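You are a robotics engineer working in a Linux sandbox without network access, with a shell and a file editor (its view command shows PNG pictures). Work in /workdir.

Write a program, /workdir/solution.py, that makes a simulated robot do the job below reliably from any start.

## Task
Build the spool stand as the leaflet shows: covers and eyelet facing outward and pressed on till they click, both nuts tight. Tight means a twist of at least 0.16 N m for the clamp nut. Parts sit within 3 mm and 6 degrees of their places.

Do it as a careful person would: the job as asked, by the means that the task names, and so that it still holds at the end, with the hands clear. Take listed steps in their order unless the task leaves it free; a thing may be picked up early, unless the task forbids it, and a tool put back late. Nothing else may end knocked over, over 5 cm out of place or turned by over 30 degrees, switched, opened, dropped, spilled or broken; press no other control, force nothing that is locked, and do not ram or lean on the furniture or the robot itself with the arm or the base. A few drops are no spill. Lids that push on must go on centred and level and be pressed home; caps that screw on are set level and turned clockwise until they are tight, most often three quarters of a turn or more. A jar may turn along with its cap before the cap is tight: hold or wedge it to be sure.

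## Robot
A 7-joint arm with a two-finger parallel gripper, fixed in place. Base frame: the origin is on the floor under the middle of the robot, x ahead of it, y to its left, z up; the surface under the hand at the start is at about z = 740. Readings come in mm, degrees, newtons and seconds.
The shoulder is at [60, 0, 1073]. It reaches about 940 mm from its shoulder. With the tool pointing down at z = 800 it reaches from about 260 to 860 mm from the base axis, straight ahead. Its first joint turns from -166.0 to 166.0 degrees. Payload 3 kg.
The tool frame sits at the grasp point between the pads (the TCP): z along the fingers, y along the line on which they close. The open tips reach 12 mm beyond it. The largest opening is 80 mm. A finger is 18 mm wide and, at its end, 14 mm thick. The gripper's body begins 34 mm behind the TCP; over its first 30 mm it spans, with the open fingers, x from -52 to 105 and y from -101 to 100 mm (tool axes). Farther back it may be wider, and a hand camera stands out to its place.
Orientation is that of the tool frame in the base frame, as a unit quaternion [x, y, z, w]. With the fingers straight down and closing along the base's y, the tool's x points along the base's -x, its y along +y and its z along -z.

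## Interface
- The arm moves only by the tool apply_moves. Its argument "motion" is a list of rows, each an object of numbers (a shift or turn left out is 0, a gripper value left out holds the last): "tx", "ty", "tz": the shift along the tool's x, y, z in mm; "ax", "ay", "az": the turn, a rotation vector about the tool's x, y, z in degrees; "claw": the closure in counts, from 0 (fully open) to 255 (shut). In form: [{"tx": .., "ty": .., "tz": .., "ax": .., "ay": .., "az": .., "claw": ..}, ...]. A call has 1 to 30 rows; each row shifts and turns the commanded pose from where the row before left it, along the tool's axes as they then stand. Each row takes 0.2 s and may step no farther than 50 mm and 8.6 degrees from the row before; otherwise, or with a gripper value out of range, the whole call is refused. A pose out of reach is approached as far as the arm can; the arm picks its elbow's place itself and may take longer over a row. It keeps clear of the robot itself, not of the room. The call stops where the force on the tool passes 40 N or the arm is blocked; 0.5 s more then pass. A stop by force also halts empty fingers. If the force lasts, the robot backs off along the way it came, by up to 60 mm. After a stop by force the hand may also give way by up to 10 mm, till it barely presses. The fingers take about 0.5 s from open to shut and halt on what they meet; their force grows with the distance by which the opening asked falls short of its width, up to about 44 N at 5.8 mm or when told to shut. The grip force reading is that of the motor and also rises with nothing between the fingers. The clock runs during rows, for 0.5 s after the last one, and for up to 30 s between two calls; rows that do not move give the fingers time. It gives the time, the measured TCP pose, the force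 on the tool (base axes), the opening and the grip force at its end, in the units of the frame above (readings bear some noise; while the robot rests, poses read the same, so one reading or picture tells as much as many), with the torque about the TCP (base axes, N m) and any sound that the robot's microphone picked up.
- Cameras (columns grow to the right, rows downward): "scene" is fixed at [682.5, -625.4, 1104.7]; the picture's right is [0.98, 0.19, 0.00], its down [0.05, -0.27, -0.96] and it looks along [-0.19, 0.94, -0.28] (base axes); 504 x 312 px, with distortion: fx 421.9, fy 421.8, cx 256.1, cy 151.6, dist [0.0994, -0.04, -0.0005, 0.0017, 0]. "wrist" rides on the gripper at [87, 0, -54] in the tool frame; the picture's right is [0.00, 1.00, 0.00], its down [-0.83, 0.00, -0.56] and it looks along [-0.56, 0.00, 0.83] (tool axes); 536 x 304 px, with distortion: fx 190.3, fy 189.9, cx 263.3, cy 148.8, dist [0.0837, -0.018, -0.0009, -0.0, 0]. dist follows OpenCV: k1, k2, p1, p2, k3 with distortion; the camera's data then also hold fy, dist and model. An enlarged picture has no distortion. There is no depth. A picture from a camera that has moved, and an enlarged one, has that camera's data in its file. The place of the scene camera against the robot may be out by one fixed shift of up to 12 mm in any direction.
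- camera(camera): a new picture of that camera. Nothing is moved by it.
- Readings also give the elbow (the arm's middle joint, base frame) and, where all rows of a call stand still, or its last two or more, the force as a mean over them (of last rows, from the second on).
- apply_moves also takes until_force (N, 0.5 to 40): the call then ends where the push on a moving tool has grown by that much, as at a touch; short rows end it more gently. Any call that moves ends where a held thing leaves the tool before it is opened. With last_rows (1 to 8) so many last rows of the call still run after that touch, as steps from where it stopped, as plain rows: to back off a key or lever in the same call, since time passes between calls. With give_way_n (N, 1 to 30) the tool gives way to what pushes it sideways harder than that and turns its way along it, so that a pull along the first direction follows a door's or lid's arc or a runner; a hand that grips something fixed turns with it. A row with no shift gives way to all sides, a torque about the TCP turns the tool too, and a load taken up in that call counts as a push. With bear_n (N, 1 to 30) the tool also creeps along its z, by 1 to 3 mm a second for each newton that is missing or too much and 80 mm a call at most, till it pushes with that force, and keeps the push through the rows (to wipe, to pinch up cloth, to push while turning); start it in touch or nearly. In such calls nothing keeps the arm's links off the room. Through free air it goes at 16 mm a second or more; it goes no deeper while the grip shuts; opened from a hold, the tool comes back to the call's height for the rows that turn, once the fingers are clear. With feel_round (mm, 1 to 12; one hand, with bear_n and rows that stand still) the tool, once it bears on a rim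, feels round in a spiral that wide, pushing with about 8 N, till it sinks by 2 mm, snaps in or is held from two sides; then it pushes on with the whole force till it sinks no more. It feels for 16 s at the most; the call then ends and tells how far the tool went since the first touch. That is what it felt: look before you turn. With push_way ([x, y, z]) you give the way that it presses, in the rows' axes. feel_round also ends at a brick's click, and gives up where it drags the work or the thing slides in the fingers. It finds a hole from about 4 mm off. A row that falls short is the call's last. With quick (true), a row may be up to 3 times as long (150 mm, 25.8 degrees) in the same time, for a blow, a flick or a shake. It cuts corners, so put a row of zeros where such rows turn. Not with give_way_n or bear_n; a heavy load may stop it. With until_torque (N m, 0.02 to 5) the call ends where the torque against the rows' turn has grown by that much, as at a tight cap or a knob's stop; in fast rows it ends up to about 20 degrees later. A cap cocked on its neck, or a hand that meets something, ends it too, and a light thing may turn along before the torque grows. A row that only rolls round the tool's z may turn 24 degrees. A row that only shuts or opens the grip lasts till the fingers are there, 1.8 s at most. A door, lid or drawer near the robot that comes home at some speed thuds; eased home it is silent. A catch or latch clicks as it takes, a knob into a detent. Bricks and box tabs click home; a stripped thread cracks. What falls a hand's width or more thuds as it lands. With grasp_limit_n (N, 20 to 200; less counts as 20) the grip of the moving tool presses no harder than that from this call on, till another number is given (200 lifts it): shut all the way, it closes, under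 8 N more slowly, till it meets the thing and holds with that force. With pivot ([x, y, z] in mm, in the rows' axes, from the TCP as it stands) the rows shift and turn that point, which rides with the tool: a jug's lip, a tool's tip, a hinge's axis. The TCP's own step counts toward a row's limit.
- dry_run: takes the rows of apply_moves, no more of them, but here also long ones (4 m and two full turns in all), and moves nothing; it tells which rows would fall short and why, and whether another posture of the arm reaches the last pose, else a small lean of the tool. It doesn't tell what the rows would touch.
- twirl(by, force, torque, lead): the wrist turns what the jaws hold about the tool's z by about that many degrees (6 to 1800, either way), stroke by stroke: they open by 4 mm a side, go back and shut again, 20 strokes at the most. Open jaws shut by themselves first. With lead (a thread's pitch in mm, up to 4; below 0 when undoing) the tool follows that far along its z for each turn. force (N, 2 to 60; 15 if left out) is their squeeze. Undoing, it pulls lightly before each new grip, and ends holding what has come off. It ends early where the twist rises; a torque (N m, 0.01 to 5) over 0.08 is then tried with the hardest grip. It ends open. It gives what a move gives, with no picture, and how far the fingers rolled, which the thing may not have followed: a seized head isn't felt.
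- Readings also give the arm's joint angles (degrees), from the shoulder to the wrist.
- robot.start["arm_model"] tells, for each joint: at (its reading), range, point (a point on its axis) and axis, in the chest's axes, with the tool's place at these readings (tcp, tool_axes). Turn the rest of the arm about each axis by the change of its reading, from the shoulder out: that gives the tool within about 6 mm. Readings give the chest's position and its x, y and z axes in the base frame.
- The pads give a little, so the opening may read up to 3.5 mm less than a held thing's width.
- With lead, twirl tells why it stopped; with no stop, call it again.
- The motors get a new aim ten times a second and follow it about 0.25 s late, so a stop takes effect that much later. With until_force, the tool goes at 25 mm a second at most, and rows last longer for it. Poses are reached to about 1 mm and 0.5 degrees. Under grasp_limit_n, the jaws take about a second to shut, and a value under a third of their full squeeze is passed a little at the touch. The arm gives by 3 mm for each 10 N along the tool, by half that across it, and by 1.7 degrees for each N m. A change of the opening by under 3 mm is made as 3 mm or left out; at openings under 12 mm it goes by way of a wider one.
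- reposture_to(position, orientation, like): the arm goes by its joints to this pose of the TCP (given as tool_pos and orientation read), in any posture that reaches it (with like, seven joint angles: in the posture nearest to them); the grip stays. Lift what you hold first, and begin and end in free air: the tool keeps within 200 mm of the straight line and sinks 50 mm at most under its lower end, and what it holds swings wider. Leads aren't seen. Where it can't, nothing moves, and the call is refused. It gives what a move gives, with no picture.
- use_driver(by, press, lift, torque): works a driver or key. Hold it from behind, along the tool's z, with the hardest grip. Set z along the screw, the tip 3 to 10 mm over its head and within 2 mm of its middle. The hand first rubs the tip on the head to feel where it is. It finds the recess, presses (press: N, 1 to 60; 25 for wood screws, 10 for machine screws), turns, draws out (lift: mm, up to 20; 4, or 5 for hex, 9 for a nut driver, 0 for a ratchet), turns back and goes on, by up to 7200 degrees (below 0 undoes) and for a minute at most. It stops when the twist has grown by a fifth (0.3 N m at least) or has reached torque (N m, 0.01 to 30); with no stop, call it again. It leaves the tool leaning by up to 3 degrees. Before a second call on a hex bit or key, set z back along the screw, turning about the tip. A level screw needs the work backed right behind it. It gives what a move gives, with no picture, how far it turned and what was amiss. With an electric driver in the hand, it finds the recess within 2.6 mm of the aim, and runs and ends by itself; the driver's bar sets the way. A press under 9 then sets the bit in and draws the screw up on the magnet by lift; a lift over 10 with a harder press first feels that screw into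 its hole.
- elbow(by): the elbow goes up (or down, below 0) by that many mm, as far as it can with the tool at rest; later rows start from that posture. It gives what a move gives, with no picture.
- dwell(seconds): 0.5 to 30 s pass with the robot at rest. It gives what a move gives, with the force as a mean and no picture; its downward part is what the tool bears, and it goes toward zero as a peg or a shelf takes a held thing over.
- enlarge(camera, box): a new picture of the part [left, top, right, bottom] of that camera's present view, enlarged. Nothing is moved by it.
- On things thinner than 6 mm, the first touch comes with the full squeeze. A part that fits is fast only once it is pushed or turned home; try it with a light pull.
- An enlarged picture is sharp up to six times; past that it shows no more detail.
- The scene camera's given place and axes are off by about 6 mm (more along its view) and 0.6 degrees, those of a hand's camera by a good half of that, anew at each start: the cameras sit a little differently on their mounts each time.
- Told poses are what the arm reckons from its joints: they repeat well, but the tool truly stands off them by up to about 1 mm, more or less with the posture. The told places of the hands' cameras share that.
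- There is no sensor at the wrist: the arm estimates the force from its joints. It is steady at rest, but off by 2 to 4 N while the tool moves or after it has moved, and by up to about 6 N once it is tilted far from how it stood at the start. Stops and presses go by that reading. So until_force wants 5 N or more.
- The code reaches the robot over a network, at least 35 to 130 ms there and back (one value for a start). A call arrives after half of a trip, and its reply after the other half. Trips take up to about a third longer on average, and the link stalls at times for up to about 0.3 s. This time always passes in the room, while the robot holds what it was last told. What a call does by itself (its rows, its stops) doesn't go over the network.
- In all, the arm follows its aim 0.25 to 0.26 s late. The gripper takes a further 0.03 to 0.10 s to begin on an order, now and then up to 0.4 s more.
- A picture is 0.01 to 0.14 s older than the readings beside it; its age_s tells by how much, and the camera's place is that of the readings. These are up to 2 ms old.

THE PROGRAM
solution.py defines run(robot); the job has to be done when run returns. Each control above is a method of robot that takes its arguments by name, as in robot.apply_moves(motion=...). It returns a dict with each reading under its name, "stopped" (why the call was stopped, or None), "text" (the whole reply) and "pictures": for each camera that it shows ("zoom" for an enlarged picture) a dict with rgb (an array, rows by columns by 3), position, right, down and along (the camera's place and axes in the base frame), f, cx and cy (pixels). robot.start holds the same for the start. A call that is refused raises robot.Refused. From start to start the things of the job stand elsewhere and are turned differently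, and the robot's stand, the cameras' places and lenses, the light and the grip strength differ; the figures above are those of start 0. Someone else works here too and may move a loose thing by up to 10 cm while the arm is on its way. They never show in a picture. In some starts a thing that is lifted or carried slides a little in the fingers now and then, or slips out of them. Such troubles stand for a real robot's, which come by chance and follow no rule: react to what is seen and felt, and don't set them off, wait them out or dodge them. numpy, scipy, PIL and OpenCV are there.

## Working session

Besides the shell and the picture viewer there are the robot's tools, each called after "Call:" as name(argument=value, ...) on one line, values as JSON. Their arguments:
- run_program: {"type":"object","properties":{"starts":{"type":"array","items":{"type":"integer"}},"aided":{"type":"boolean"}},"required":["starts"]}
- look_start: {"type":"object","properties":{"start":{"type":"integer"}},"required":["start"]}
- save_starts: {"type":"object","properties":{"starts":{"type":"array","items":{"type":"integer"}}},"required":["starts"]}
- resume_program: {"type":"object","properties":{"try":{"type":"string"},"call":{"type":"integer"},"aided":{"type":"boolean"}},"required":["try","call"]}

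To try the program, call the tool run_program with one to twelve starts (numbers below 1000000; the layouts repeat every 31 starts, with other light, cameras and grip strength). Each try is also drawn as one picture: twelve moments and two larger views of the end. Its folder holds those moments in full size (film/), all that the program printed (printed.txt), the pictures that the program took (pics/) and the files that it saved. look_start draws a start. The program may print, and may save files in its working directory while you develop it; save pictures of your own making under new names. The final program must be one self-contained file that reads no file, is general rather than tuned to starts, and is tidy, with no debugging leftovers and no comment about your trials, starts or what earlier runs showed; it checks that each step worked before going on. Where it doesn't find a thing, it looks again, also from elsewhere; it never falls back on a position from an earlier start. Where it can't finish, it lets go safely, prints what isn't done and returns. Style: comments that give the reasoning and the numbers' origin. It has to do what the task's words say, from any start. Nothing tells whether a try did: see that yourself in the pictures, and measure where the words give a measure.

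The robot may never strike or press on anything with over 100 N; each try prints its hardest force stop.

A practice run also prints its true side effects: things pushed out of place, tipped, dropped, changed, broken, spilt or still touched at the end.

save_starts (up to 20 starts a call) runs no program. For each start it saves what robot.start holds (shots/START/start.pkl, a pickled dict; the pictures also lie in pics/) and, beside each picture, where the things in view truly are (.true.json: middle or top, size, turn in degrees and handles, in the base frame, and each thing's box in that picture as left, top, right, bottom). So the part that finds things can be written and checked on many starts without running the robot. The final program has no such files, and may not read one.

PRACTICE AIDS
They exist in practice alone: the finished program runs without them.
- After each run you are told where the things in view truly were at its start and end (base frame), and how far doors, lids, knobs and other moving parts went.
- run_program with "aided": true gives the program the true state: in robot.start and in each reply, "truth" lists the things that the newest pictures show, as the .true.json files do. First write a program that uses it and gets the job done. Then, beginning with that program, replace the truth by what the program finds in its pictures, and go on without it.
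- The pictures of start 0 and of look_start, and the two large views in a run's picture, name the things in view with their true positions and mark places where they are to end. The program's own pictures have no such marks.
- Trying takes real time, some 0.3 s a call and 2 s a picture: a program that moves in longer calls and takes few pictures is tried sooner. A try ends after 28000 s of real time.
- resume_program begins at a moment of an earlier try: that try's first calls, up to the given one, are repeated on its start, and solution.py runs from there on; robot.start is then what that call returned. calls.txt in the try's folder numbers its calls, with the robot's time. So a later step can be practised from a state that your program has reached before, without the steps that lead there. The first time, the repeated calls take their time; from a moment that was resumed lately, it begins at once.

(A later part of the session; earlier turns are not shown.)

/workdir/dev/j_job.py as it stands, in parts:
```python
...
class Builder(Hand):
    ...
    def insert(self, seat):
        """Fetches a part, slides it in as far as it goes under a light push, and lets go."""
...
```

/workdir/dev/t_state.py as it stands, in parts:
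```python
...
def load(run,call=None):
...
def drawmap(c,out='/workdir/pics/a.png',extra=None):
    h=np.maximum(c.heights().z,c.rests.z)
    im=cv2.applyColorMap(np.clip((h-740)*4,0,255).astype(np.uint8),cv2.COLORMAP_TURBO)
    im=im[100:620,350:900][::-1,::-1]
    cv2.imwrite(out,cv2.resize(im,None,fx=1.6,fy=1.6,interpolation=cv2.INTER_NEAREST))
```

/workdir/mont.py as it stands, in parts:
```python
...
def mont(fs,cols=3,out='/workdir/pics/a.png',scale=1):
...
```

```bash
cd /workdir/dev; cat j_job.py; for f in e5.py x0.py mk.py build.py z_dev.py t_state.py t_lib.py show.sh tr.py ed.py; do echo "#### $f"; cat $f; done
```

```text
from i_hand import *  # build:drop


# ---------------------------------------------------------------- the leaflet's steps

class Seat:
    """A place in the stand.

    host: the seat of the part that carries it, or None on the base. local: the part's pose there.
    way, depth: the direction in the part's frame along which it goes in, and how far.
    short: how far before the seat it halts under a light push. finish: what then makes it fast.
    """

    def __init__(self, kind, host, local, way, depth, short=0.0, finish=None):
        self.kind = next(k for k in KINDS if k.name == kind)
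        self.host, self.local, self.way, self.depth = host, local, way, depth
        self.short, self.finish = short, finish
        self.part, self.done, self.misses, self.setbacks = None, False, 0, 0


class Builder(Hand):
    def __init__(self, robot):
        super().__init__(robot)
        sides = (1, -1)
        rails = [Seat("rail", None, pose(axes(y=Z, z=s * X), (s * 21.4, 0, PLATE)), -Y, 12)
                 for s in sides]
        # The pads are wider than a bearing and meet the rail just before it does.
        bearings = [Seat("bearing", rail, pose(p=(s * PIN_X, PIN_Y, 5.15)), -Z, 12.85, 1.5)
                    for rail in rails for s in sides]
        # A cover is squeezed near its middle, where the rail is thick enough to back it.
        press_cover = functools.partial(self.squeeze, point=(15, 27, 9.3), thick=18.5)
        covers = [Seat("cover", rail, pose(p=(0, 12.4, 13.25)), -Z, 4.75, 1.5, press_cover)
                  for rail in rails]
        bar = Seat("bar", None, pose(p=SHOULDER * Z), -Z, STUD_TOP - SHOULDER)
        # The thread takes when a nut is 6 mm above the bar.
        nuts = [Seat("nut", None, pose(p=(s * POST_X, 0, SHOULDER + 8)), -Z, 12, 6, self.tighten)
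                for s in sides]
        guide = Seat("guide", None, pose(axes(y=Z, z=-Y), (0, SOCKET_Y + 5, PLATE)), -Y, 12)
        press_eyelet = functools.partial(self.squeeze, point=(0, 48, 9.2), thick=19)
        eyelet = Seat("eyelet", guide, pose(p=(0, 45, 2.9)), -Z, 7.1, 1.5, press_eyelet)
        self.seats = rails + bearings + covers + [bar] + nuts + [guide, eyelet]

    def build(self, seats):
        """Fills the seats in the leaflet's order, going back to any that a part has left."""
        while seat := next((s for s in seats if not s.done), None):
            try:
                MARK(self, seat)  # build:dev
                self.fill(seat)
            except Setback as setback:
                LOG('SETBACK', setback)  # build:dev
                self.recover()
                seat.setbacks += 1
                if seat.setbacks == 8:
                    raise

    def fill(self, seat):
        if seat.part is None:
            if seat.kind.name == "cover" and not self.held:
                # Once the cover has clicked on there is no getting at the bearings.
                self.confirm([s for s in self.seats if s.host is seat.host and s.done], 5)
            self.insert(seat)
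        if seat.finish:
            seat.finish(seat)
        self.confirm([seat], 5 if seat.kind.name == "bearing" else 2.5)
        seat.done = True

    # ---- where things belong

    def home(self, seat, lean=0.0):
        """The part's pose in its seat, with the rail or guide that carries it leaning inward."""
        return (self.leaning(seat.host, lean) if seat.host else self.base) @ seat.local

    def leaning(self, seat, lean):
        """A rail or guide tipped inward in its socket, about the middle of its foot."""
        T = seat.part.pose
        return turned(T, turn(-T[:3, 0], lean - np.degrees(np.arcsin(T[2, 2]))), apply(T, 5 * Y))

    def locate_host(self, seat):
        """Looks at the base, and at the rail or guide, which have play in their sockets."""
        view = self.locate_base(self.home(seat)[:3, 3])
        if seat.host:
            part = seat.host.part
            T, quality = best_fit(part.shape, [self.leaning(seat.host, a) for a in (-2.5, 0, 2.5)], [view],
                                  (0.4, 0.15, 0.7, 1.5, 0.5, 0.3), (1.5, 1, 0.7, 0.5),
                                  self.screens(part), part.pose[:3, :3])
            LOG('  host', round(quality, 2), (apply(inverse(part.pose) @ T, seat.local[:3, 3]) - seat.local[:3, 3]).round(2), rotation_vector((inverse(self.home(seat.host)) @ T)[:3, :3]).round(1))  # build:dev
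            SHOW('host', view, [(part.shape, T), (BASE, self.base)], self.screens(part))  # build:dev
            KEEP('host', view, kind=part.kind.name, T=T, base=self.base, tool=self.arm.pose, opening=self.arm.opening)  # build:dev
            if quality < 0.3:
                seat.host.done = False
                raise Setback(f"the {part.kind.name} isn't in its place")
            part.pose, part.seat = T, inverse(self.base) @ T
        return view

    def confirm(self, seats, within):
        """Looks whether these parts, all on one side, are in their seats and no farther out."""
        if self.held:
            self.put_away()
        middle = np.mean([apply(self.home(s), s.kind.shape.middle) for s in seats], axis=0)
        out = self.home(seats[0])[:3, 2] if seats[0].kind.built_up is Y else -middle
        # An end of the bar or a nut shows from any side, the others best from outside.
        asides = np.arange(-180, 180, 20) if seats[0].kind.built_up is Z else np.arange(-80, 81, 20)
        tools = np.array([pose(upright(heading(-out) + a), (*middle[:2], TABLE + 100)) for a in asides])
        swing = [np.linalg.norm(rotation_vector(T[:3, :3] @ self.arm.pose[:3, :3].T)) for T in tools]
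        cost = self.planner().hand_cost(tools, 1) + np.array(swing) / 200
        self.travel(tools[(cost + (seats[0].kind.built_up is Y) * (asides / 50) ** 2).argmin()], 80)
        self.locate_host(seats[0])
        for seat in seats:
            part, shape = seat.part, seat.kind.shape
            home = seat.host.part.pose @ seat.local if seat.host else self.home(seat)
            way = home[:3, :3] @ seat.way
            view = self.close_up(apply(home, shape.hull), 10)
            starts = [shifted(home, -out * way) for out in np.arange(0, seat.depth, 2)]
            T, quality = best_fit(shape, starts, [view], (0.5, 0.5, 0.5, 1.5, 1, 1), (1.5, 1, 0.7, 0.5),
                                  self.screens(part), home[:3, :3])
            off = np.linalg.norm(apply(T, shape.middle) - apply(home, shape.middle))
            LOG('  confirm', seat.kind.name, round(quality, 2), (apply(inverse(home) @ T, shape.middle) - shape.middle).round(1), rotation_vector((inverse(home) @ T)[:3, :3]).round(1))  # build:dev
            SHOW('confirm', view, [(shape, T)], self.screens(part))  # build:dev
            if quality < 0.4:
                self.vacate(seat)
                raise Setback(f"the {seat.kind.name} has left its seat")
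            part.pose, part.seat = T, inverse(self.base) @ T
            if off > within:
                seat.done = False
                raise Setback(f"the {seat.kind.name} is {off:.0f} mm off its seat")

    def vacate(self, seat):
        for other in self.seats:
            if other.part and other.host is seat:
                self.vacate(other)
        self.forget(seat.part)
        seat.part, seat.done = None, False

    # ---- building in

    def insert(self, seat):
        """Fetches a part, slides it in as far as it goes under a light push, and lets go."""
        arm, kind = self.arm, seat.kind
        spins = [pose(turn(Z, a)) for a in range(0, 360, 15 if kind.name == "nut" else 360)]
        goals = self.home(seat) @ np.array(spins)
        part = self.fetch(kind, goals)
        spin = spins[self.planner(part).hand_cost(goals @ self.grasp.tool, 1).argmin()]
        way = self.home(seat)[:3, :3] @ seat.way
        self.travel(shifted(self.home(seat) @ spin @ self.grasp.tool, 42 * Z - (seat.depth + 4) * way))
        self.inspect()
        if not self.grasp.final:
            raise Setback(f"the {kind.name} has slid in the fingers")
        self.locate_host(seat)
        # A rail or guide tips 2.5 degrees before its socket holds it, so the part comes at that lean.
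        home = self.home(seat, 2.5)
        tool, way = home @ spin @ self.grasp.tool, home[:3, :3] @ seat.way
        self.approach(shifted(tool, -(seat.depth + 4) * way), -Z, (12, 3, 0))
        arm.settle(shifted(tool, -(seat.depth + 3) * way), 0.4)
        self.way_out.insert(0, arm.place)
        LOG('  before', ((arm.place - tool[:3, 3]) @ tool[:3, :3]).round(2), rotation_vector(arm.pose[:3, :3] @ tool[:3, :3].T).round(2), arm.joints)  # build:dev
        if not (self.slide_on if seat.host else self.lower_in)(seat, tool, way):
            seat.misses += 1
            # A second miss suggests that the part doesn't lie in the fingers as it seems to.
            self.grasp.known = seat.misses % 2 == 1
            raise Setback(f"the {kind.name} didn't go in")
        self.let_go()
        seat.part = part
        part.pose = shifted(self.home(seat), -seat.short * way)
        part.seat = inverse(self.base) @ part.pose

    def lower_in(self, seat, tool, way):
        """Lowers the held part into a socket or over a stud; whether it got there."""
        left = self.creep(shifted(tool, 3 * way), way, 4, slack=3 + seat.short + 2) - 3
        LOG('  left', round(left, 2), round(self.push, 1))  # build:dev
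        self.ease(way)
        return left < seat.short + 2.5

    def slide_on(self, seat, tool, way):
        """Slides the held part onto a rail or into the guide; whether it got there.

        These lean away under the lightest push, so the gap is judged by eye. They are let back
        upright before the fingers open, or they would spring back and throw the part off.
        """
        height = self.held.middle[2] - TABLE - PLATE - 5
        # The guide is the more yielding: beyond 2 N it jams the eyelet in its hole.
        limit, beyond = (2, 0.3) if seat.kind.name == "eyelet" else (3.5, 1.5)
        for radius in (0.8, 1.3, 1.8, None):
            left = self.creep(shifted(tool, beyond * way), way, limit) - beyond
            lean, gap = self.gap(seat)
            LOG('  left', round(left, 2), round(self.push, 1), 'lean', round(lean, 1), 'gap', round(gap, 1))  # build:dev
            limit = max(0.5, limit - self.push)
            if gap < seat.short + 1.5 or radius is None:
                break
            self.rub(way, radius)
        back = height * np.radians(np.clip(lean - 1, 0, 8))
        self.arm.settle(shifted(self.arm.pose, -back * way), 0.4)
        self.carry()
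        LOG('  eased', np.round(self.gap(seat), 1), self.arm.force)  # build:dev
        # A bearing that is more than half on stays there, and the cover takes it home.
        return gap < (5 if seat.kind.name == "bearing" else seat.short + 1.8)

    def gap(self, seat):
        """How far the rail or guide leans inward, and how far the held part is from home on it."""
        host = seat.host.part
        view = self.close_up(np.vstack([apply(p.pose, p.shape.hull) for p in (host, self.held)]))
        T, quality = best_fit(host.shape, [self.leaning(seat.host, a) for a in range(-2, 11, 2)], [view],
                              (0.3, 0.15, 0.4, 1.2, 0.7, 0.3), (1, 0.7, 0.5), self.screens(host),
                              host.pose[:3, :3])
        SHOW('gap', view, [(host.shape, T), (self.held.shape, self.held.pose)], self.screens(host))  # build:dev
        LOG('   gap fit', round(quality, 2))  # build:dev
        middle = apply(inverse(T @ seat.local), self.held.middle) - seat.kind.shape.middle
        return np.degrees(np.arcsin(T[2, 2])), middle[2]

    def squeeze(self, seat, point, thick):
        """Presses a push fit home between the jaws: the stand is too light to push against.

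        point: the TCP in the frame of the rail or guide. thick: the two together, once home.
        """
        def tools():
            T = seat.host.part.pose
            # Where the leaflet is near, the hand has to lean away from it a little.
            return np.array([pose(turn(T[:3, 0], -lean) @ axes(y=s * level(T[:3, 2]), z=-Z), apply(T, point))
                             for lean in (0, 5, 10) for s in (1, -1)])

        arm = self.arm
        cost = self.planner().hand_cost(tools(), 1) + np.repeat((0, 5, 10), 2)
        if np.isinf(cost).all():
            raise Setback(f"no room to press the {seat.kind.name} on")
        self.travel(shifted(tools()[cost.argmin()], 50 * Z), thick + 16)
        self.locate_host(seat)
        self.approach(tools()[cost.argmin()], -Z, (10, 0))
        clicks = arm.clicks
        for opening in (thick + 7, thick + 3.5, thick, 0):
            squeezed = arm.jaws(opening)
            LOG('  squeeze', opening, arm.opening, arm.reply['grasp_force'], arm.force, arm.clicks)  # build:dev
        for opening in (thick + 4, thick + 12):
            arm.jaws(opening)
        self.get_out()
        if squeezed < thick - 3:
            self.vacate(seat)
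            raise Setback(f"the {seat.kind.name} has fallen off")
        # With no click, it must have clicked already: the catch holds it 1.4 mm farther out.
        if arm.clicks == clicks and squeezed > thick + 0.6:
            raise Setback(f"the {seat.kind.name} didn't click")

    def tighten(self, seat):
        """Screws a nut down, stroke by stroke, till the twist has risen well over 0.16 N m.

        The pads slip on the knurl at about 0.3 N m, which keeps the thread from harm. A single
        reading of the twist is off by about 0.06 N m, so only means of several are trusted.
        """
        arm = self.arm
        # The tips stay 4.5 mm over the bar, and so clear the cover's slope as they come round.
        place = self.home(seat)[:3, 3] + (TIP + 4.5) * Z
        tools = np.array([pose(upright(-yaw), place) for yaw in range(0, 360, 5)])
        rolls = arm.reach.posture(tools)[3]
        tools = tools[np.argsort(rolls)]
        free = ndimage.label(np.isfinite(self.planner(seat.part).hand_cost(tools, 1)))[0]
        arc = tools[free == np.bincount(free, minlength=2)[1:].argmax() + 1][1:-1]
        stroke = 5 * (len(arc) - 1)
        if stroke < 60:
            raise Setback("no room to turn the nut")
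        self.travel(shifted(arc[0], 25 * Z), 30)
        self.locate_base(place)
        start = pose(arc[0][:3, :3], self.home(seat)[:3, 3] + (TIP + 4.5) * Z)
        self.approach(start, -Z, (8, 0))
        idle = []
        for _ in range(int(9 * 360 / stroke) + 1):
            arm.settle(start, 0.5)
            if not 19 < arm.jaws(0) < 26:
                arm.jaws(32)
                self.vacate(seat)
                raise Setback("the nut isn't on its stud")
            # Its own sideways pull has centred the fingers on the nut.
            start[:2, 3] += 0.5 * (arm.place - start[:3, 3])[:2]
            turned_by, twist = 0, []
            while turned_by < stroke - 40 and len(twist) < 5:
                by = 8 if twist else min(75, stroke - 40 - turned_by)
                reading = arm.roll(by, lead=1)
                turned_by += by
                zero = np.median(idle) if len(idle) > 3 else 0.04
                twist = twist + [reading] if np.mean(twist + [reading]) > zero + 0.13 else []
                idle += [reading] * (not twist)
            while 0 < len(twist) < 5:
                twist.append(arm.roll(8))
                turned_by += 8
            LOG('  stroke', turned_by, round(zero, 2), np.round(twist, 2), np.round(idle[-4:], 2), arm.force, arm.place, arm.joints)  # build:dev
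            arm.jaws(30)
            if twist and np.mean(twist) > zero + 0.17:
                return self.get_out()
            arm.roll(-turned_by)
        raise Setback("the nut doesn't come tight")
#### e5.py
def run(robot):
    import traceback
    robot,c=restore(robot)
    try:
        if not STATE: c.survey()
        c.build(c.seats)
        c.travel(shifted(c.arm.pose,60*Z))
        LOG('DONE',round(time.time()-_T[1])); print('done')
    except Enough: pass
    except Exception as e:
        LOG(traceback.format_exc()[-700:]); print('failed',repr(e),[s.done for s in c.seats].index(False))
#### x0.py
def restore(robot):
    robot=Counting(robot); KIND={k.name:k for k in KINDS}
    if not STATE:
        start={k:v for k,v in robot.start.items() if k not in ('pictures','truth')}
        start['pictures']={'wrist':{**robot.start['pictures']['wrist'],'rgb':robot.start['pictures']['wrist']['rgb']*0}}
        _START[0]=start
        return robot,Builder(robot)
    S=pickle.loads(zlib.decompress(base64.b64decode(STATE))); start=_START[0]=S['start']; _T[2]=S['call']
    robot.start={**start,**{k:v for k,v in robot.start.items() if k!='pictures'}}
    c=Builder(robot)
    for n in 'mount grey boards base leaflet camera lens frame'.split(): setattr(c,n,S[n])
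    c.fixed=Heights(S['fixed'].astype(np.float32)); c.rests=Heights(S['rests'].astype(np.float32))
    for n,T,seat in S['parts']:
        c.parts.append(Part(KIND[n],T)); c.parts[-1].seat=seat
    if 'built' in S: S['seats']=[(i,True) for i in S['built'].values()]
    for s,(i,done) in zip(c.seats,S['seats']): s.part,s.done=None if i is None else c.parts[i],done
    c.last_seen={KIND[k]:v for k,v in S.get('last_seen',{}).items()}
    return robot,c
def truth(robot,c,name,near=70):
    r=robot.enlarge(camera='wrist',box=[130,50,400,204])
    return [(t['centre'],t['yaw'],t['tilt']) for t in r.get('truth',[]) if name in t['name'] and np.linalg.norm(np.array(t['centre'])-c.arm.place)<near]
#### mk.py
# mk.py LAST [run k]
import sys,base64,pickle,zlib,subprocess
last=int(sys.argv[1]); st=''
if len(sys.argv)>2:
    b=open(f'/workdir/runs/{sys.argv[2]}/state_{sys.argv[3]}.bin','rb').read(); st=base64.b64encode(b).decode()
    print('resume at call',pickle.loads(zlib.decompress(b))['call'])
open('/workdir/dev/cfg.py','w').write(f'LAST={last}\nSTATE={st!r}\n')
subprocess.run(['python3','/workdir/dev/build.py','cfg.py','x0.py','e5.py'])
#### build.py
import sys,re
final='--final' in sys.argv
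files=[a for a in sys.argv[1:] if not a.startswith('--')]
core=['a_geom.py','b_shapes.py','c_view.py','d_arm.py','e_find.py','f_kinds.py','g_plan.py','h_cell.py','i_hand.py','j_job.py']
out=[]
for f in ([] if final else ['z_dev.py'])+core+files:
    s=open('/workdir/dev/'+f).read()
    s=''.join(l for l in s.splitlines(True) if '# build:drop' not in l and not (final and '# build:dev' in l))
    out.append(s.strip('\n')+'\n')
open('/workdir/solution.py','w').write('\n\n'.join(out))
compile(open('/workdir/solution.py').read(),'s','exec')
#### z_dev.py
import pickle, time, base64, zlib
import numpy as np
np.set_printoptions(suppress=True, linewidth=200)
_LOG = []
_T = [0, time.time(), 0]
def LOG(*a):
    s = ' '.join(str(x) for x in a).replace('array', '').replace('np.float64', '')
    s = ' '.join(s.split()).replace('([', '[').replace('])', ']').replace('[ ', '[').replace(' ]', ']').replace(' ,', ',').replace('-0.,', '0,').replace('-0. ', '0 ').replace('-0.]', '0]').replace('.,', ',').replace('. ', ' ').replace('.]', ']').replace(',', '')
    try:
        with open('log.txt', 'a') as f: f.write(f'{_T[0]:.0f} #{_T[2]} {s}\n')
    except OSError: pass
def NOTE(r):
    _T[0] = r['t']
    extra = {k: v for k, v in r.items() if k not in ('stopped', 'text', 't', 'tool_pos', 'orientation', 'ft_force', 'wrist_torque', 'opening', 'grasp_force', 'joint angles', 'elbow', 'chest position', 'chest axes', 'arm_model', 'pictures', 'truth', 'mean force', "joints allow a turn about the tool's z of")}
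    extra = {k: v for k, v in extra.items() if not k.startswith('stopped') and 'its own' not in k}
    st = r['stopped']
    if st and 'by as much as was asked' in st: st = None
    if st or extra: LOG('   !', st, extra or '', r['ft_force'])
class Counting:
    def __init__(s, robot): s.r = robot; s.start = robot.start; s.Refused = robot.Refused
    def __getattr__(s, n):
        f = getattr(s.r, n)
        def call(**k):
            _T[2] += 1
            r = f(**k)
            if n == 'enlarge' and r.get('truth'):
                L = [(t['name'].split()[-1], *(int(x) for x in t['centre']), int(t['yaw']), t['tilt']) for t in r['truth'] if 'yaw' in t and 'tilt' in t and 'centre' in t]
                with open('truth.txt', 'a') as o: o.write(f'{_T[2]} {L}\n')
            return r
        return call

def SHOW(tag, view, things, screens=()):
    import cv2
    im = (255 * (view.rgb / 255.) ** .6).astype(np.uint8)
    im = cv2.resize(im, None, fx=1.5, fy=1.5, interpolation=cv2.INTER_CUBIC)
    for k, (S, T) in enumerate(things):
        for p in view.visible_edges(S, T, screens)[1]:
            cv2.circle(im, tuple(np.round((p + .5) * 1.5 - .5).astype(int)), 1, [(255, 0, 0), (0, 255, 255), (255, 255, 0)][k % 3], -1)
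    cv2.imwrite(f'ov{_T[2]:04d}_{tag}.jpg', im[..., ::-1])
def KEEP(tag, view, **k):
    pic = dict(rgb=view.rgb, f=view.f, cx=view.centre[0], cy=view.centre[1], position=view.told[:3, 3], right=view.told[:3, 0], down=view.told[:3, 1], along=view.told[:3, 2])
    import cv2
    pic['rgb'] = cv2.imencode('.png', view.rgb)[1]
    with open('keep.pkl', 'ab') as f: pickle.dump(dict(tag=tag, call=_T[2], pic=pic, mount=np.linalg.inv(view.told) @ view.pose, **k), f)

def TRACE(*a):
    try:
        with open('trace.txt', 'a') as f: f.write(f'{_T[0]:.0f} #{_T[2]} ' + ' '.join(str(x) for x in a) + '\n')
    except OSError: pass
class Enough(Exception): pass
_START = [None]
def MARK(c, seat):
    k = c.seats.index(seat)
    if not c.held and not c.way_out:
        c.arm.send([{'tz': 0}])
        idx = {id(p): i for i, p in enumerate(c.parts)}
        S = dict(start=_START[0], mount=c.mount, grey=c.grey, boards=c.boards, base=c.base, leaflet=c.leaflet, parts=[(p.kind.name, p.pose, p.seat) for p in c.parts],
                 seats=[(idx.get(id(s.part)), s.done) for s in c.seats], last_seen={k.name: v for k, v in c.last_seen.items()}, fixed=c.fixed.z.astype(np.float16), rests=c.rests.z.astype(np.float16), camera=c.camera, lens=c.lens, frame=c.frame, call=_T[2])
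        open(f'state_{_T[2]}.bin', 'wb').write(zlib.compress(pickle.dumps(S)))
    LOG('STEP', k, seat.kind.name, round(time.time() - _T[1]))
    if k >= LAST: raise Enough
#### t_state.py
import sys,pickle,zlib,types,glob,time
import numpy as np
sys.path.insert(0,'/workdir/dev')
import z_dev
from j_job import *
import d_arm,e_find,h_cell,i_hand,j_job
np.set_printoptions(suppress=True,linewidth=200,precision=2)
class R:
    class Refused(Exception): pass
def load(run,call=None):
    if call is None: call=max(int(f.split('_')[-1][:-4]) for f in glob.glob(f'/workdir/runs/{run}/state_*.bin'))
    S=pickle.loads(zlib.decompress(open(f'/workdir/runs/{run}/state_{call}.bin','rb').read()))
    r=R(); r.start=S['start']; c=Builder(r); KIND={k.name:k for k in KINDS}
    for n in 'mount grey boards base leaflet camera lens frame'.split(): setattr(c,n,S[n])
    c.fixed=Heights(S['fixed'].astype(np.float32)); c.rests=Heights(S['rests'].astype(np.float32))
    for n,T,seat in S['parts']:
        c.parts.append(Part(KIND[n],T)); c.parts[-1].seat=seat
    for s,(i,done) in zip(c.seats,S['seats']): s.part,s.done=None if i is None else c.parts[i],done
    return c
def drawmap(c,out='/workdir/pics/a.png',extra=None):
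    h=np.maximum(c.heights().z,c.rests.z)
    im=cv2.applyColorMap(np.clip((h-740)*4,0,255).astype(np.uint8),cv2.COLORMAP_TURBO)
    im=im[100:620,350:900][::-1,::-1]
    cv2.imwrite(out,cv2.resize(im,None,fx=1.6,fy=1.6,interpolation=cv2.INTER_NEAREST))
#### t_lib.py
import pickle,json,sys,time,glob
from PIL import Image
from h_cell import *
from rect import H,V,save,g
KN={k.name:k for k in KINDS}
def pic(run,n):
    f=glob.glob(f'/workdir/runs/{run}/pics/{n:03d}_*.png')[0]
    d=json.load(open(f[:-3]+'json')); d['rgb']=np.array(Image.open(f).convert('RGB')); return d
def overlay(v,L,sc=1,gam=.7,screens=()):
    im=cv2.resize(g(v.rgb,gam),None,fx=sc,fy=sc,interpolation=cv2.INTER_CUBIC)
    for S,T in L:
        for p in v.visible_edges(S,T,screens)[1]: cv2.circle(im,tuple(np.round((p+.5)*sc-.5).astype(int)),1,(255,0,0) if S is not EYELET else (0,255,255),-1)
    return im
def kept(run,tag=None,kind=None):
    out=[]
    with open(f'/workdir/runs/{run}/keep.pkl','rb') as f:
        while True:
            try: d=pickle.load(f)
            except EOFError: break
            if tag in (None,d['tag']) and kind in (None,d.get('kind')):
                d['pic']['rgb']=cv2.imdecode(d['pic']['rgb'],1); v=View(d['pic'],d['mount'])
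                if 'tool' in d: v.add_screen(fingers(round(d['opening'])),d['tool'],1.2)
                d['view']=v; d['run']=run; out.append(d)
    return out
#### show.sh
#!/bin/bash
awk -v a=$2 -v b=$3 '{c=substr($2,2)+0} c>=a && c<=b' /workdir/runs/$1/log.txt | grep -v ' seed ' | sed 's/stopped in row \([0-9]*\): the force on the tool changed by as much.*/FORCE row \1/' | cut -d' ' -f2- | cut -c1-${4:-150}
#### tr.py
import ast,sys
run,kind,a,b=sys.argv[1],sys.argv[2],int(sys.argv[3]),int(sys.argv[4]); last=None
for l in open(f'/workdir/runs/{run}/truth.txt'):
    c,L=l.split(' ',1)
    if a<=int(c)<=b:
        r=[t[1:] for t in ast.literal_eval(L) if t[0] in kind.split(',')]
        key=[tuple(x//2 for x in t) for t in r]
        if key!=last: print(c,' '.join(str(list(t)).replace(',','') for t in r))
        last=key
#### ed.py
def sub(f,a,b):
    f='/workdir/dev/'+f
    s=open(f).read(); assert s.count(a)==1,(f,s.count(a),a); open(f,'w').write(s.replace(a,b))
```

```bash
cd /workdir/dev; cat x4.py; cat t3.py t4.py t1.py; ls /workdir/runs | tail -30; ls /workdir/runs/030_start2 | head -50; ls /workdir/shots 2>/dev/null | head -40; mkdir -p bak2; cp *.py bak2/
```

```text
def run(robot):
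    import traceback
    robot,c=restore(robot); arm=c.arm
    def tr():
        r=robot.enlarge(camera='wrist',box=[130,50,400,204])
        return [({k:v for k,v in t.items() if k in('centre','yaw')}) for t in r.get('truth',[]) if 'nut' in t['name'] and np.linalg.norm(np.array(t['centre'])-c.arm.place)<40]
    try:
        seat=c.seats[9]; c.insert(seat)
        place = c.home(seat)[:3, 3] + (TIP + 4.5) * Z
        tools = np.array([pose(upright(-yaw), place) for yaw in range(0, 360, 5)])
        rolls = arm.reach.posture(tools)[3]
        tools = tools[np.argsort(rolls)]
        free = ndimage.label(np.isfinite(c.planner(seat.part).hand_cost(tools, 1)))[0]
        arc = tools[free == np.bincount(free, minlength=2)[1:].argmax() + 1][1:-1]
        LOG('arc',len(arc)*5)
        k=len(arc)//2-9
        c.travel(shifted(arc[k], 25 * Z), 30); c.locate_base(place)
        start = pose(arc[k][:3, :3], c.home(seat)[:3, 3] + (TIP + 4.5) * Z)
        c.approach(start, -Z, (8, 0))
        LOG('start',arm.joints,arm.place,tr())
        for thr in (0.06,0.1,0.14,0.18):
            arm.settle(start,0.5); arm.jaws(0); j=arm.joints[6]
            ok=arm.send([{'az':10}]*9,until_torque=thr); d=arm.joints[6]-j
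            LOG('free',thr,ok,round(d),arm.torque); arm.jaws(30); arm.roll(-d) if d>1 else 0
        for i in range(6):
            arm.settle(start,0.5)
            r=robot.twirl(by=720,force=15,torque=0.2,lead=1); arm.read(r)
            LOG('twirl',r['text'][:420].replace('\n',' | ') if i in(0,) else {k:v for k,v in r.items() if k not in ('text','truth','pictures','chest axes','chest position','elbow','orientation','arm_model')},tr())
            arm.jaws(31); arm.follow(arm.sweep(arm.pose,start))
        for thr in (0.14,0.18,0.22,0.26,0.3,0.35,0.4):
            arm.settle(start,0.5); arm.jaws(0); j=arm.joints[6]
            ok=arm.send([{'az':6}]*15,until_torque=thr); d=arm.joints[6]-j
            LOG('tight',thr,ok,round(d),arm.torque,tr()); arm.jaws(30); arm.roll(-d) if d>1 else 0
    except Exception as e:
        LOG(traceback.format_exc()[-700:]); print('failed',repr(e))
from t_state import *
from t_lib import pic,overlay
from PIL import Image
fs=[]
for run in ('030_start2','030_start4'):
    c=load(run,min(int(f.split('_')[-1][:-4]) for f in glob.glob(f'/workdir/runs/{run}/state_*.bin')))
    ns=sorted(int(f.split('/')[-1][:3]) for f in glob.glob(f'/workdir/runs/{run}/pics/*zoom.png'))[3:8]
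    for n in ns[::2]:
        v=View(pic(run,n),c.mount); Image.fromarray(overlay(v,[(BASE,c.base)])).save(f'/tmp/{run}_{n}.png'); fs.append(f'/tmp/{run}_{n}.png')
sys.path.insert(0,'/workdir'); from mont import mont
mont(fs,3,scale=0.9)
from t_state import *
from t_lib import kept
for run in ('030_start7','030_start11','030_start1','030_start3','030_start6','030_start12','030_start8'):
  for kind in ('bearing','eyelet','guide'):
    o=[]
    for d in kept(run,'locate',kind):
        v=d['view']; T=d['found']; K={k.name:k for k in KINDS}[kind]
        if kind=='bearing':
            z=7 if apply(inverse(T),v.eye)[2]>0 else 0; P=apply(T,circle((0,0,z),7.5,24))
        elif kind=='guide': P=apply(T,box((-5,0,5),(5,15,25),(5,)))
        else: P=apply(T,circle((0,0,10),3,12))
        rgb=(cv2.GaussianBlur(v.rgb,(0,0),0.8)/d['grey']).astype(np.float32); hsv=cv2.cvtColor(rgb,cv2.COLOR_RGB2HSV)
        p=v.project(P).round().astype(int); p=p[v.inside(p)]
        if len(p): h=np.median(hsv[p[:,1],p[:,0]],0); o.append(f'{h[0]:.0f}/{h[1]*100:.0f}/{h[2]*100:.0f}')
    print(run[4:],kind,' '.join(o[:9]))
from t_state import *
for run in ('030_start4','030_start9','030_start10','030_start12'):
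    c=load(run); seat=next(s for s in c.seats if not s.done)
    print(run,seat.kind.name,[(p.middle.round(),p.pose[2,:3].round(2)) for p in c.loose(seat.kind)])
    goals=c.home(seat)[None]
    for p in c.loose(seat.kind):
        P=c.planner(p); k=seat.kind; tw=np.array(k.twins(p.pose))
        picks=np.array([P.cost(tw,g).min() for g in k.grasps])
        fin=[P.hand_cost(goals@g.tool).min() for g in k.grasps if g.final]
        try: res=P.plan(k,p.pose,goals)[0]
        except Setback as e: res=e
        print('  picks',np.isfinite(picks).sum(),'finals',np.round(fin,1),[len(P.placements(k,i)[0]) for i in range(len(k.ups))],res)
        for g in k.grasps:
            if g.final:
                T=goals@g.tool; print('     strain',P.reach.strain(T),np.round(P.reach.posture(T)).ravel(),'gap',P.wide.gaps(T,HAND_POINTS))
024_start0
025_start0
026_start0
027_start0
028_start0
029_start1
029_start10
029_start11
029_start12
029_start2
029_start3
029_start4
029_start5
029_start6
029_start7
029_start8
029_start9
030_start1
030_start10
030_start11
030_start12
030_start2
030_start3
030_start4
030_start5
030_start6
030_start7
030_start8
030_start9
031_start6
calls.txt
film
film.png
keep.pkl
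log.txt
ov0049_locate.jpg
ov0050_locate.jpg
ov0060_locate.jpg
ov0071_inspect.jpg
ov0084_locate.jpg
ov0094_inspect.jpg
ov0135_locate.jpg
ov0136_locate.jpg
ov0138_locate.jpg
ov0148_inspect.jpg
ov0161_locate.jpg
ov0163_locate.jpg
ov0175_locate.jpg
ov0177_locate.jpg
ov0187_locate.jpg
ov0197_inspect.jpg
ov0225_locate.jpg
ov0227_locate.jpg
ov0237_inspect.jpg
ov0239_inspect.jpg
ov0253_locate.jpg
ov0263_inspect.jpg
ov0265_inspect.jpg
pics
printed.txt
solution.py
state_172.bin
state_184.bin
state_46.bin
trace.txt
truth.txt
0
1
10
11
12
13
14
15
16
17
18
19
2
3
4
5
6
7
8
9
```

View /workdir/start0/pics/000_scene.png

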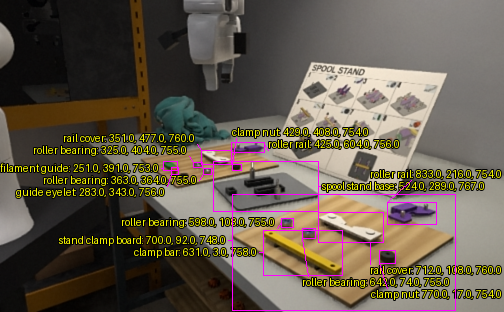

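```bash
cd /workdir/dev; for k in 2 4 7 9 10 12; do echo "== $k: $(cat /workdir/runs/030_start$k/printed.txt | head -3 | cut -c1-150)"; ls /workdir/runs/030_start$k/state_* | xargs -n1 basename | tr '\n' ' '; echo; done; python3 - <<'E'
from t_state import *
fs=[]
for k in (2,4,7,9,10,12):
    run=f'030_start{k}'
    c=load(run,min(int(f.split('_')[-1][:-4]) for f in glob.glob(f'/workdir/runs/{run}/state_*.bin')))
    drawmap(c,f'/tmp/m{k}.png'); fs.append(f'/tmp/m{k}.png')
sys.path.insert(0,'/workdir'); from mont import mont
mont(fs,3,scale=0.55)
E
cat /workdir/shots/4/pics/*scene*.true.json | head -c 1500
```

```text
== 2: failed Setback('no place to set the rail down') 0
state_172.bin state_184.bin state_46.bin 
== 4: failed Setback('no way to take the rail') 0
state_55.bin state_85.bin state_86.bin state_87.bin state_88.bin state_89.bin state_90.bin state_91.bin 
== 7: failed Setback('no place to set the bearing down') 2
state_115.bin state_202.bin state_44.bin 
== 9: failed Setback('no way to take the rail') 0
state_132.bin state_133.bin state_134.bin state_135.bin state_136.bin state_137.bin state_47.bin 
== 10: failed Setback('no way to take the rail') 1
state_155.bin state_156.bin state_157.bin state_158.bin state_159.bin state_160.bin state_161.bin state_162.bin state_62.bin state_73.bin 
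== 12: failed Setback('no way to take the guide') 11
state_1003.bin state_1154.bin state_1155.bin state_1156.bin state_1157.bin state_1158.bin state_1159.bin state_1160.bin state_1161.bin state_142.bin state_235.bin state_309.bin state_386.bin state_463.bin state_54.bin state_611.bin state_716.bin state_804.bin state_858.bin 
{"time_s": 0.0, "things": [{"name": "spool stand base", "centre": [562.0, 380.0, 767.0], "size": [170.0, 200.0, 54.0], "yaw": -36.0, "tilt": 0, "foot_top_z": [740.0, 794.0], "box": [204, 158, 311, 210]}, {"name": "roller rail", "centre": [447.0, 661.0, 757.0], "size": [114.0, 48.0, 18.0], "yaw": 117.0, "tilt": 0, "foot_top_z": [748.0, 766.0], "box": [246, 138, 264, 153]}, {"name": "roller bearing", "centre": [396.0, 464.0, 755.0], "size": [22.0, 22.0, 7.0], "yaw": -48.0, "tilt": 0, "foot_top_z": [752.0, 759.0], "box": [206, 160, 215, 165]}, {"name": "roller bearing", "centre": [359.0, 504.0, 755.0], "size": [22.0, 22.0, 7.0], "yaw": -48.0, "tilt": 0, "foot_top_z": [752.0, 759.0], "box": [201, 154, 210, 159]}, {"name": "roller rail", "centre": [897.0, 301.0, 756.0], "size": [114.0, 48.0, 18.0], "yaw": -101.0, "tilt": 7, "foot_top_z": [740.0, 772.0], "box": [391, 211, 428, 242]}, {"name": "roller bearing", "centre": [692.0, 215.0, 755.0], "size": [22.0, 22.0, 7.0], "yaw": -47.0, "tilt": 0, "foot_top_z": [752.0, 759.0], "box": [282, 219, 294, 228]}, {"name": "roller bearing", "centre": [729.0, 175.0, 755.0], "size": [22.0, 22.0, 7.0], "yaw": -47.0, "tilt": 0, "foot_top_z": [752.0, 759.0], "box": [295, 233, 309, 242]}, {"name": "clamp bar", "centre": [708.0, 107.0, 758.0], "size": [158.0, 16.0, 8.0], "yaw": -47.0, "tilt": 0, "foot_top_z": [754.0, 762.0], "box": [255, 228, 306, 285]}, {"name": "filament guide", "centre": [229.0, 514.0, 753.0], "size": [24.0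, 57.0, 10.0], "yaw": 12
```

View /workdir/pics/a.png

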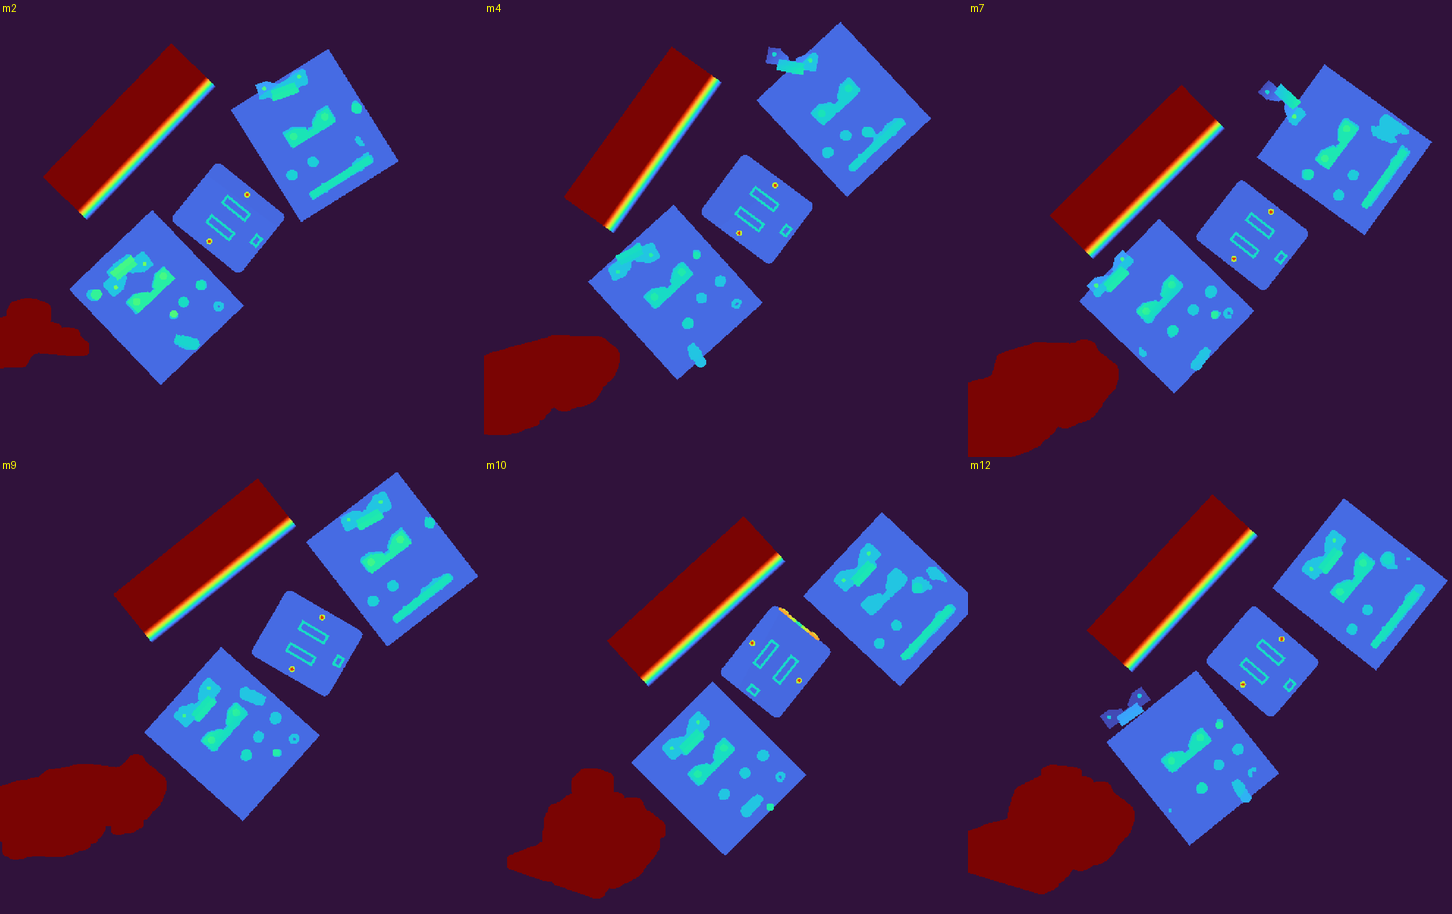

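```bash
cd /workdir/dev; grep -E 'twirl|arc|start|tight|free' /workdir/runs/031_start6/log.txt | cut -c1-520; for k in 1 3 6 11; do echo == $k; awk '/STEP 12/{f=1} f' /workdir/runs/030_start$k/log.txt | grep -E 'left|eased|squeeze|SETB|confirm|before|host' | cut -d' ' -f2- | cut -c1-110; done
```

```text
1184 #845 arc 300
1193 #851 start [44.1 37.7 -11.5 108.3 12.6 35.2 -95.3] [588.6 341.7 799.4] [{'centre': [587.0 342.0 795.0] 'yaw': -133.0}]
1195 #853 free 0.06 False 13 [0.06 -0.11 0.02]
1205 #863 free 0.1 False 50 [0.01 0.05 -0.06]
1212 #870 free 0.14 False 7 [0.12 -0.03 -0.06]
1221 #877 free 0.18 False 63 [0.21 0.02 0.03]
1268 #886 twirl t: 1267.5 | tool_pos: [588.2 342.4 799.0] | orientation: [0.502 0.865 0.003 0.003] | ft_force: [-0.2 -1.1 -2.1] | mean force: [-0.22 -1.14 -2.31] | wrist_torque: [0.09 0.03 -0.03] | opening: 35.9 | grasp_force: 0.1 | joint angles: [50.7 38.7 -18.1 108.3 19.3 35.6 80.9] | elbow: [244.1 184.0 1270.2] | chest position: [0.0 0.1 1073.0] | chest axes: [[1.0 0.0 0.0] [0.0 1.0 0.0] [0.0 0.0 1.0]] | fingers rolled: 720 [{'centre': [588.0 342.0 792.0] 'yaw': 74.0}]
1317 #894 twirl {'stopped': None 't': 1317.0 'tool_pos': [588.2 342.1 799.7] 'ft_force': [-0.5 -1.1 0.4] 'mean force': [-0.38 -0.93 0.07] 'wrist_torque': [0.12 -0.01 -0.09] 'opening': 35.7 'grasp_force': 0.1 'joint angles': [45.0 37.8 -12.4 108.0 13.1 35.8 85.0] 'fingers rolled': 720.0 'strokes': 5} [{'centre': [588.0 343.0 790.0] 'yaw': 74.0}]
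1362 #901 twirl {'stopped': 'the twist at the wrist rose to the torque asked for' 't': 1362.0 'tool_pos': [587.6 342.7 799.6] 'ft_force': [-0.8 -0.6 0.2] 'mean force': [-0.76 -0.64 0.17] 'wrist_torque': [0.0 -0.12 -0.09] 'opening': 35.9 'grasp_force': 0.2 'joint angles': [38.8 37.1 -6.0 108.4 7.2 35.0 63.7] 'fingers rolled': 532.0 'strokes': 5} [{'centre': [588.0 343.0 789.0] 'yaw': -140.0}]
1382 #909 twirl {'stopped': 'the twist at the wrist rose to the torque asked for' 't': 1381.7 'tool_pos': [588.3 341.5 799.8] 'ft_force': [-0.7 -0.9 -2.1] 'mean force': [-0.61 -1.01 -2.12] 'wrist_torque': [0.1 0.01 0.01] 'opening': 36.9 'grasp_force': 0.1 'joint angles': [11.3 39.6 22.1 107.9 -23.3 36.9 -64.4] 'fingers rolled': 2.0 'strokes': 2} [{'centre': [588.0 343.0 789.0] 'yaw': -141.0}]
1430 #917 twirl {'stopped': 'the twist at the wrist rose to the torque asked for' 't': 1430.3 'tool_pos': [587.5 342.0 800.3] 'ft_force': [-1.0 0.0 -1.1] 'mean force': [-0.88 0.05 -1.16] 'wrist_torque': [0.0 -0.09 0.04] 'opening': 36.3 'grasp_force': 0.1 'joint angles': [42.8 37.2 -10.0 108.9 10.8 34.4 -18.2] 'fingers rolled': 226.0 'strokes': 7} [{'centre': [587.0 342.0 789.0] 'yaw': -144.0}]
1446 #922 twirl {'stopped': 'the twist at the wrist rose to the torque asked for' 't': 1446.2 'tool_pos': [587.9 341.4 799.8] 'ft_force': [-0.9 -0.8 -2.4] 'mean force': [-0.92 -0.8 -2.48] 'wrist_torque': [0.12 -0.03 0.09] 'opening': 36.9 'grasp_force': 0.0 'joint angles': [30.1 36.9 2.8 108.7 -3.0 34.6 -74.4] 'fingers rolled': 2.0 'strokes': 2} [{'centre': [587.0 342.0 789.0] 'yaw': -144.0}]
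1450 #927 tight 0.14 False 2 [0.19 -0.01 -0.21] [{'centre': [588.0 342.0 789.0] 'yaw': -140.0}]
1456 #934 tight 0.18 False 3 [-0.05 0.2 -0.03] [{'centre': [588.0 342.0 789.0] 'yaw': -138.0}]
1461 #940 tight 0.22 False 2 [0.08 0.05 -0.1] [{'centre': [588.0 343.0 789.0] 'yaw': -137.0}]
1466 #946 tight 0.26 False 6 [0.1 0.32 0] [{'centre': [588.0 343.0 789.0] 'yaw': -141.0}]
1472 #953 tight 0.3 False 10 [0.19 -0.02 -0.12] [{'centre': [588.0 343.0 789.0] 'yaw': -145.0}]
1481 #959 tight 0.35 False 68 [0.08 -0.02 0.08] [{'centre': [588.0 343.0 789.0] 'yaw': -150.0}]
1491 #969 tight 0.4 False 12 [0.1 0.07 -0.08] [{'centre': [588.0 343.0 789.0] 'yaw': -150.0}]
== 1
#1499 host 0.8 [0.07 0.09 0] [1.3 -0.5 -0.5]
#1507 before [10.25 0.16 -0.15] [0.19 0.14 -0.07] [32.7 33.2 -9.6 116.4 5.4 29.9 -123.3]
#1518 left -0.92 2.4 lean 6.6 gap 1.2
#1525 eased [4.1 3.8] [-0.3 2.4 0.6]
#1531 host 0.88 [-0.75 -0.02 -0.2] [-0.1 -0.4 -0.4]
#1534 squeeze 26 26.2 0.0 [-1.5 2.3 2.4] 2
#1535 squeeze 22.5 23.1 0.0 [-1.7 2.5 2.4] 2
#1536 squeeze 19 19.1 0.0 [-2 2.4 2] 2
#1537 squeeze 0 9.9 37.7 [-3.8 5 3.2] 2
#1540 SETBACK the eyelet has fallen off
#1563 host 0.8 [0.33 0.04 0.29] [1 -0.5 -0.4]
#1572 before [10.69 0.57 -0.49] [0.16 -0.01 0.14] [31.4 33.1 -8.6 116.5 3.8 29.6 -122.3]
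#1583 left -0.54 1.3 lean 6.7 gap 2.0
#1590 eased [3.9 4.3] [-1.1 1.5 0]
#1596 host 0.95 [-0.57 -0.03 -0.24] [-0.2 -0.4 -0.3]
#1599 squeeze 26 26.2 0.1 [-0.3 0.4 2.1] 2
#1600 squeeze 22.5 23.1 0.0 [-0.2 0.4 2.1] 2
#1601 squeeze 19 20.2 4.9 [0.6 -0.2 2.3] 2
#1602 squeeze 0 18.9 37.2 [-0.7 0.1 5] 3
#1608 host 0.77 [0.43 0.03 0.24] [1 -0.6 -0.4]
#1609 confirm eyelet 0.89 [0 0.3 -0.3] [0.4 0 0]
== 3
#1294 host 0.85 [0.11 0.08 0.21] [1.1 0 -0.2]
#1303 before [10.13 -0.05 0.13] [0.09 0.14 -0.05] [1.8 55.2 41.4 91.9 -45.7 48.5 -160.1]
#1314 left -0.66 1.5 lean 4.3 gap 0.6
#1321 eased [2 0.8] [-0.6 0.1 2.4]
#1327 host 0.87 [-0.5 0.01 -0.52] [0 0.3 -0.1]
#1330 squeeze 26 26.2 0.1 [0.5 0.8 0.4] 2
#1331 squeeze 22.5 22.0 0.0 [0.5 0.8 0.3] 2
#1332 squeeze 19 20.1 3.0 [1.2 1.3 0.3] 2
#1333 squeeze 0 19.0 30.2 [0.6 0.6 0.4] 3
#1339 host 0.78 [0.33 0.01 0.47] [0 0.2 -0.3]
#1340 confirm eyelet 0.94 [0 0.1 0] [-0.4 -0.1 0]
== 6
#1295 host 0.85 [0.01 0.06 0.03] [1.1 -0.1 0.1]
#1299 before [10.26 0.31 0.09] [-0.19 0.3 0.1] [76.1 53.7 -40.6 92.5 46.6 52.7 57.2]
#1310 left -0.43 0.7 lean 6.0 gap 1.6
#1317 eased [0 1.2] [1.1 -0.9 -0.6]
#1323 host 0.95 [-0.2 0.08 -0.22] [-0.1 0.3 0.1]
#1326 squeeze 26 26.2 0.0 [1.1 -1.1 0.5] 2
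#1327 squeeze 22.5 22.2 0.0 [1.1 -1.2 0.5] 2
#1328 squeeze 19 20.3 3.0 [0.3 -0.6 0.5] 2
#1329 squeeze 0 19.0 28.1 [0.8 -1.1 0.4] 3
#1335 host 0.85 [-0.28 0.01 0.54] [0.9 0.5 0.1]
#1336 confirm eyelet 0.9 [-0.1 0.2 -0.2] [0.8 -0.1 0]
== 11
#2056 host 0.79 [-0.08 0 -0.31] [-0.4 0 0.1]
#2065 before [9.81 -0.83 0.62] [-0.05 0.07 -0.02] [-10.3 43.7 49.6 119.7 -50.6 44.7 22]
#2075 left -0.13 2.1 lean 3.9 gap 1.1
#2081 eased [3.5 2.7] [1.3 0.6 -0.9]
#2087 host 0.93 [0.16 -0.01 0.47] [0.2 0.1 0]
#2090 squeeze 26 26.0 0.0 [0.9 0.7 0] 2
#2091 squeeze 22.5 23.1 0.0 [1 0.7 0] 2
#2092 squeeze 19 20.4 4.1 [0 -0.2 0] 2
#2093 squeeze 0 18.9 39.9 [0.9 0.7 -0.3] 3
#2099 host 0.75 [-0.3 -0.03 -0.5] [-0.6 0.2 0.1]
#2100 confirm eyelet 0.91 [-0.1 0.1 0] [1.8 -0.1 0]
```

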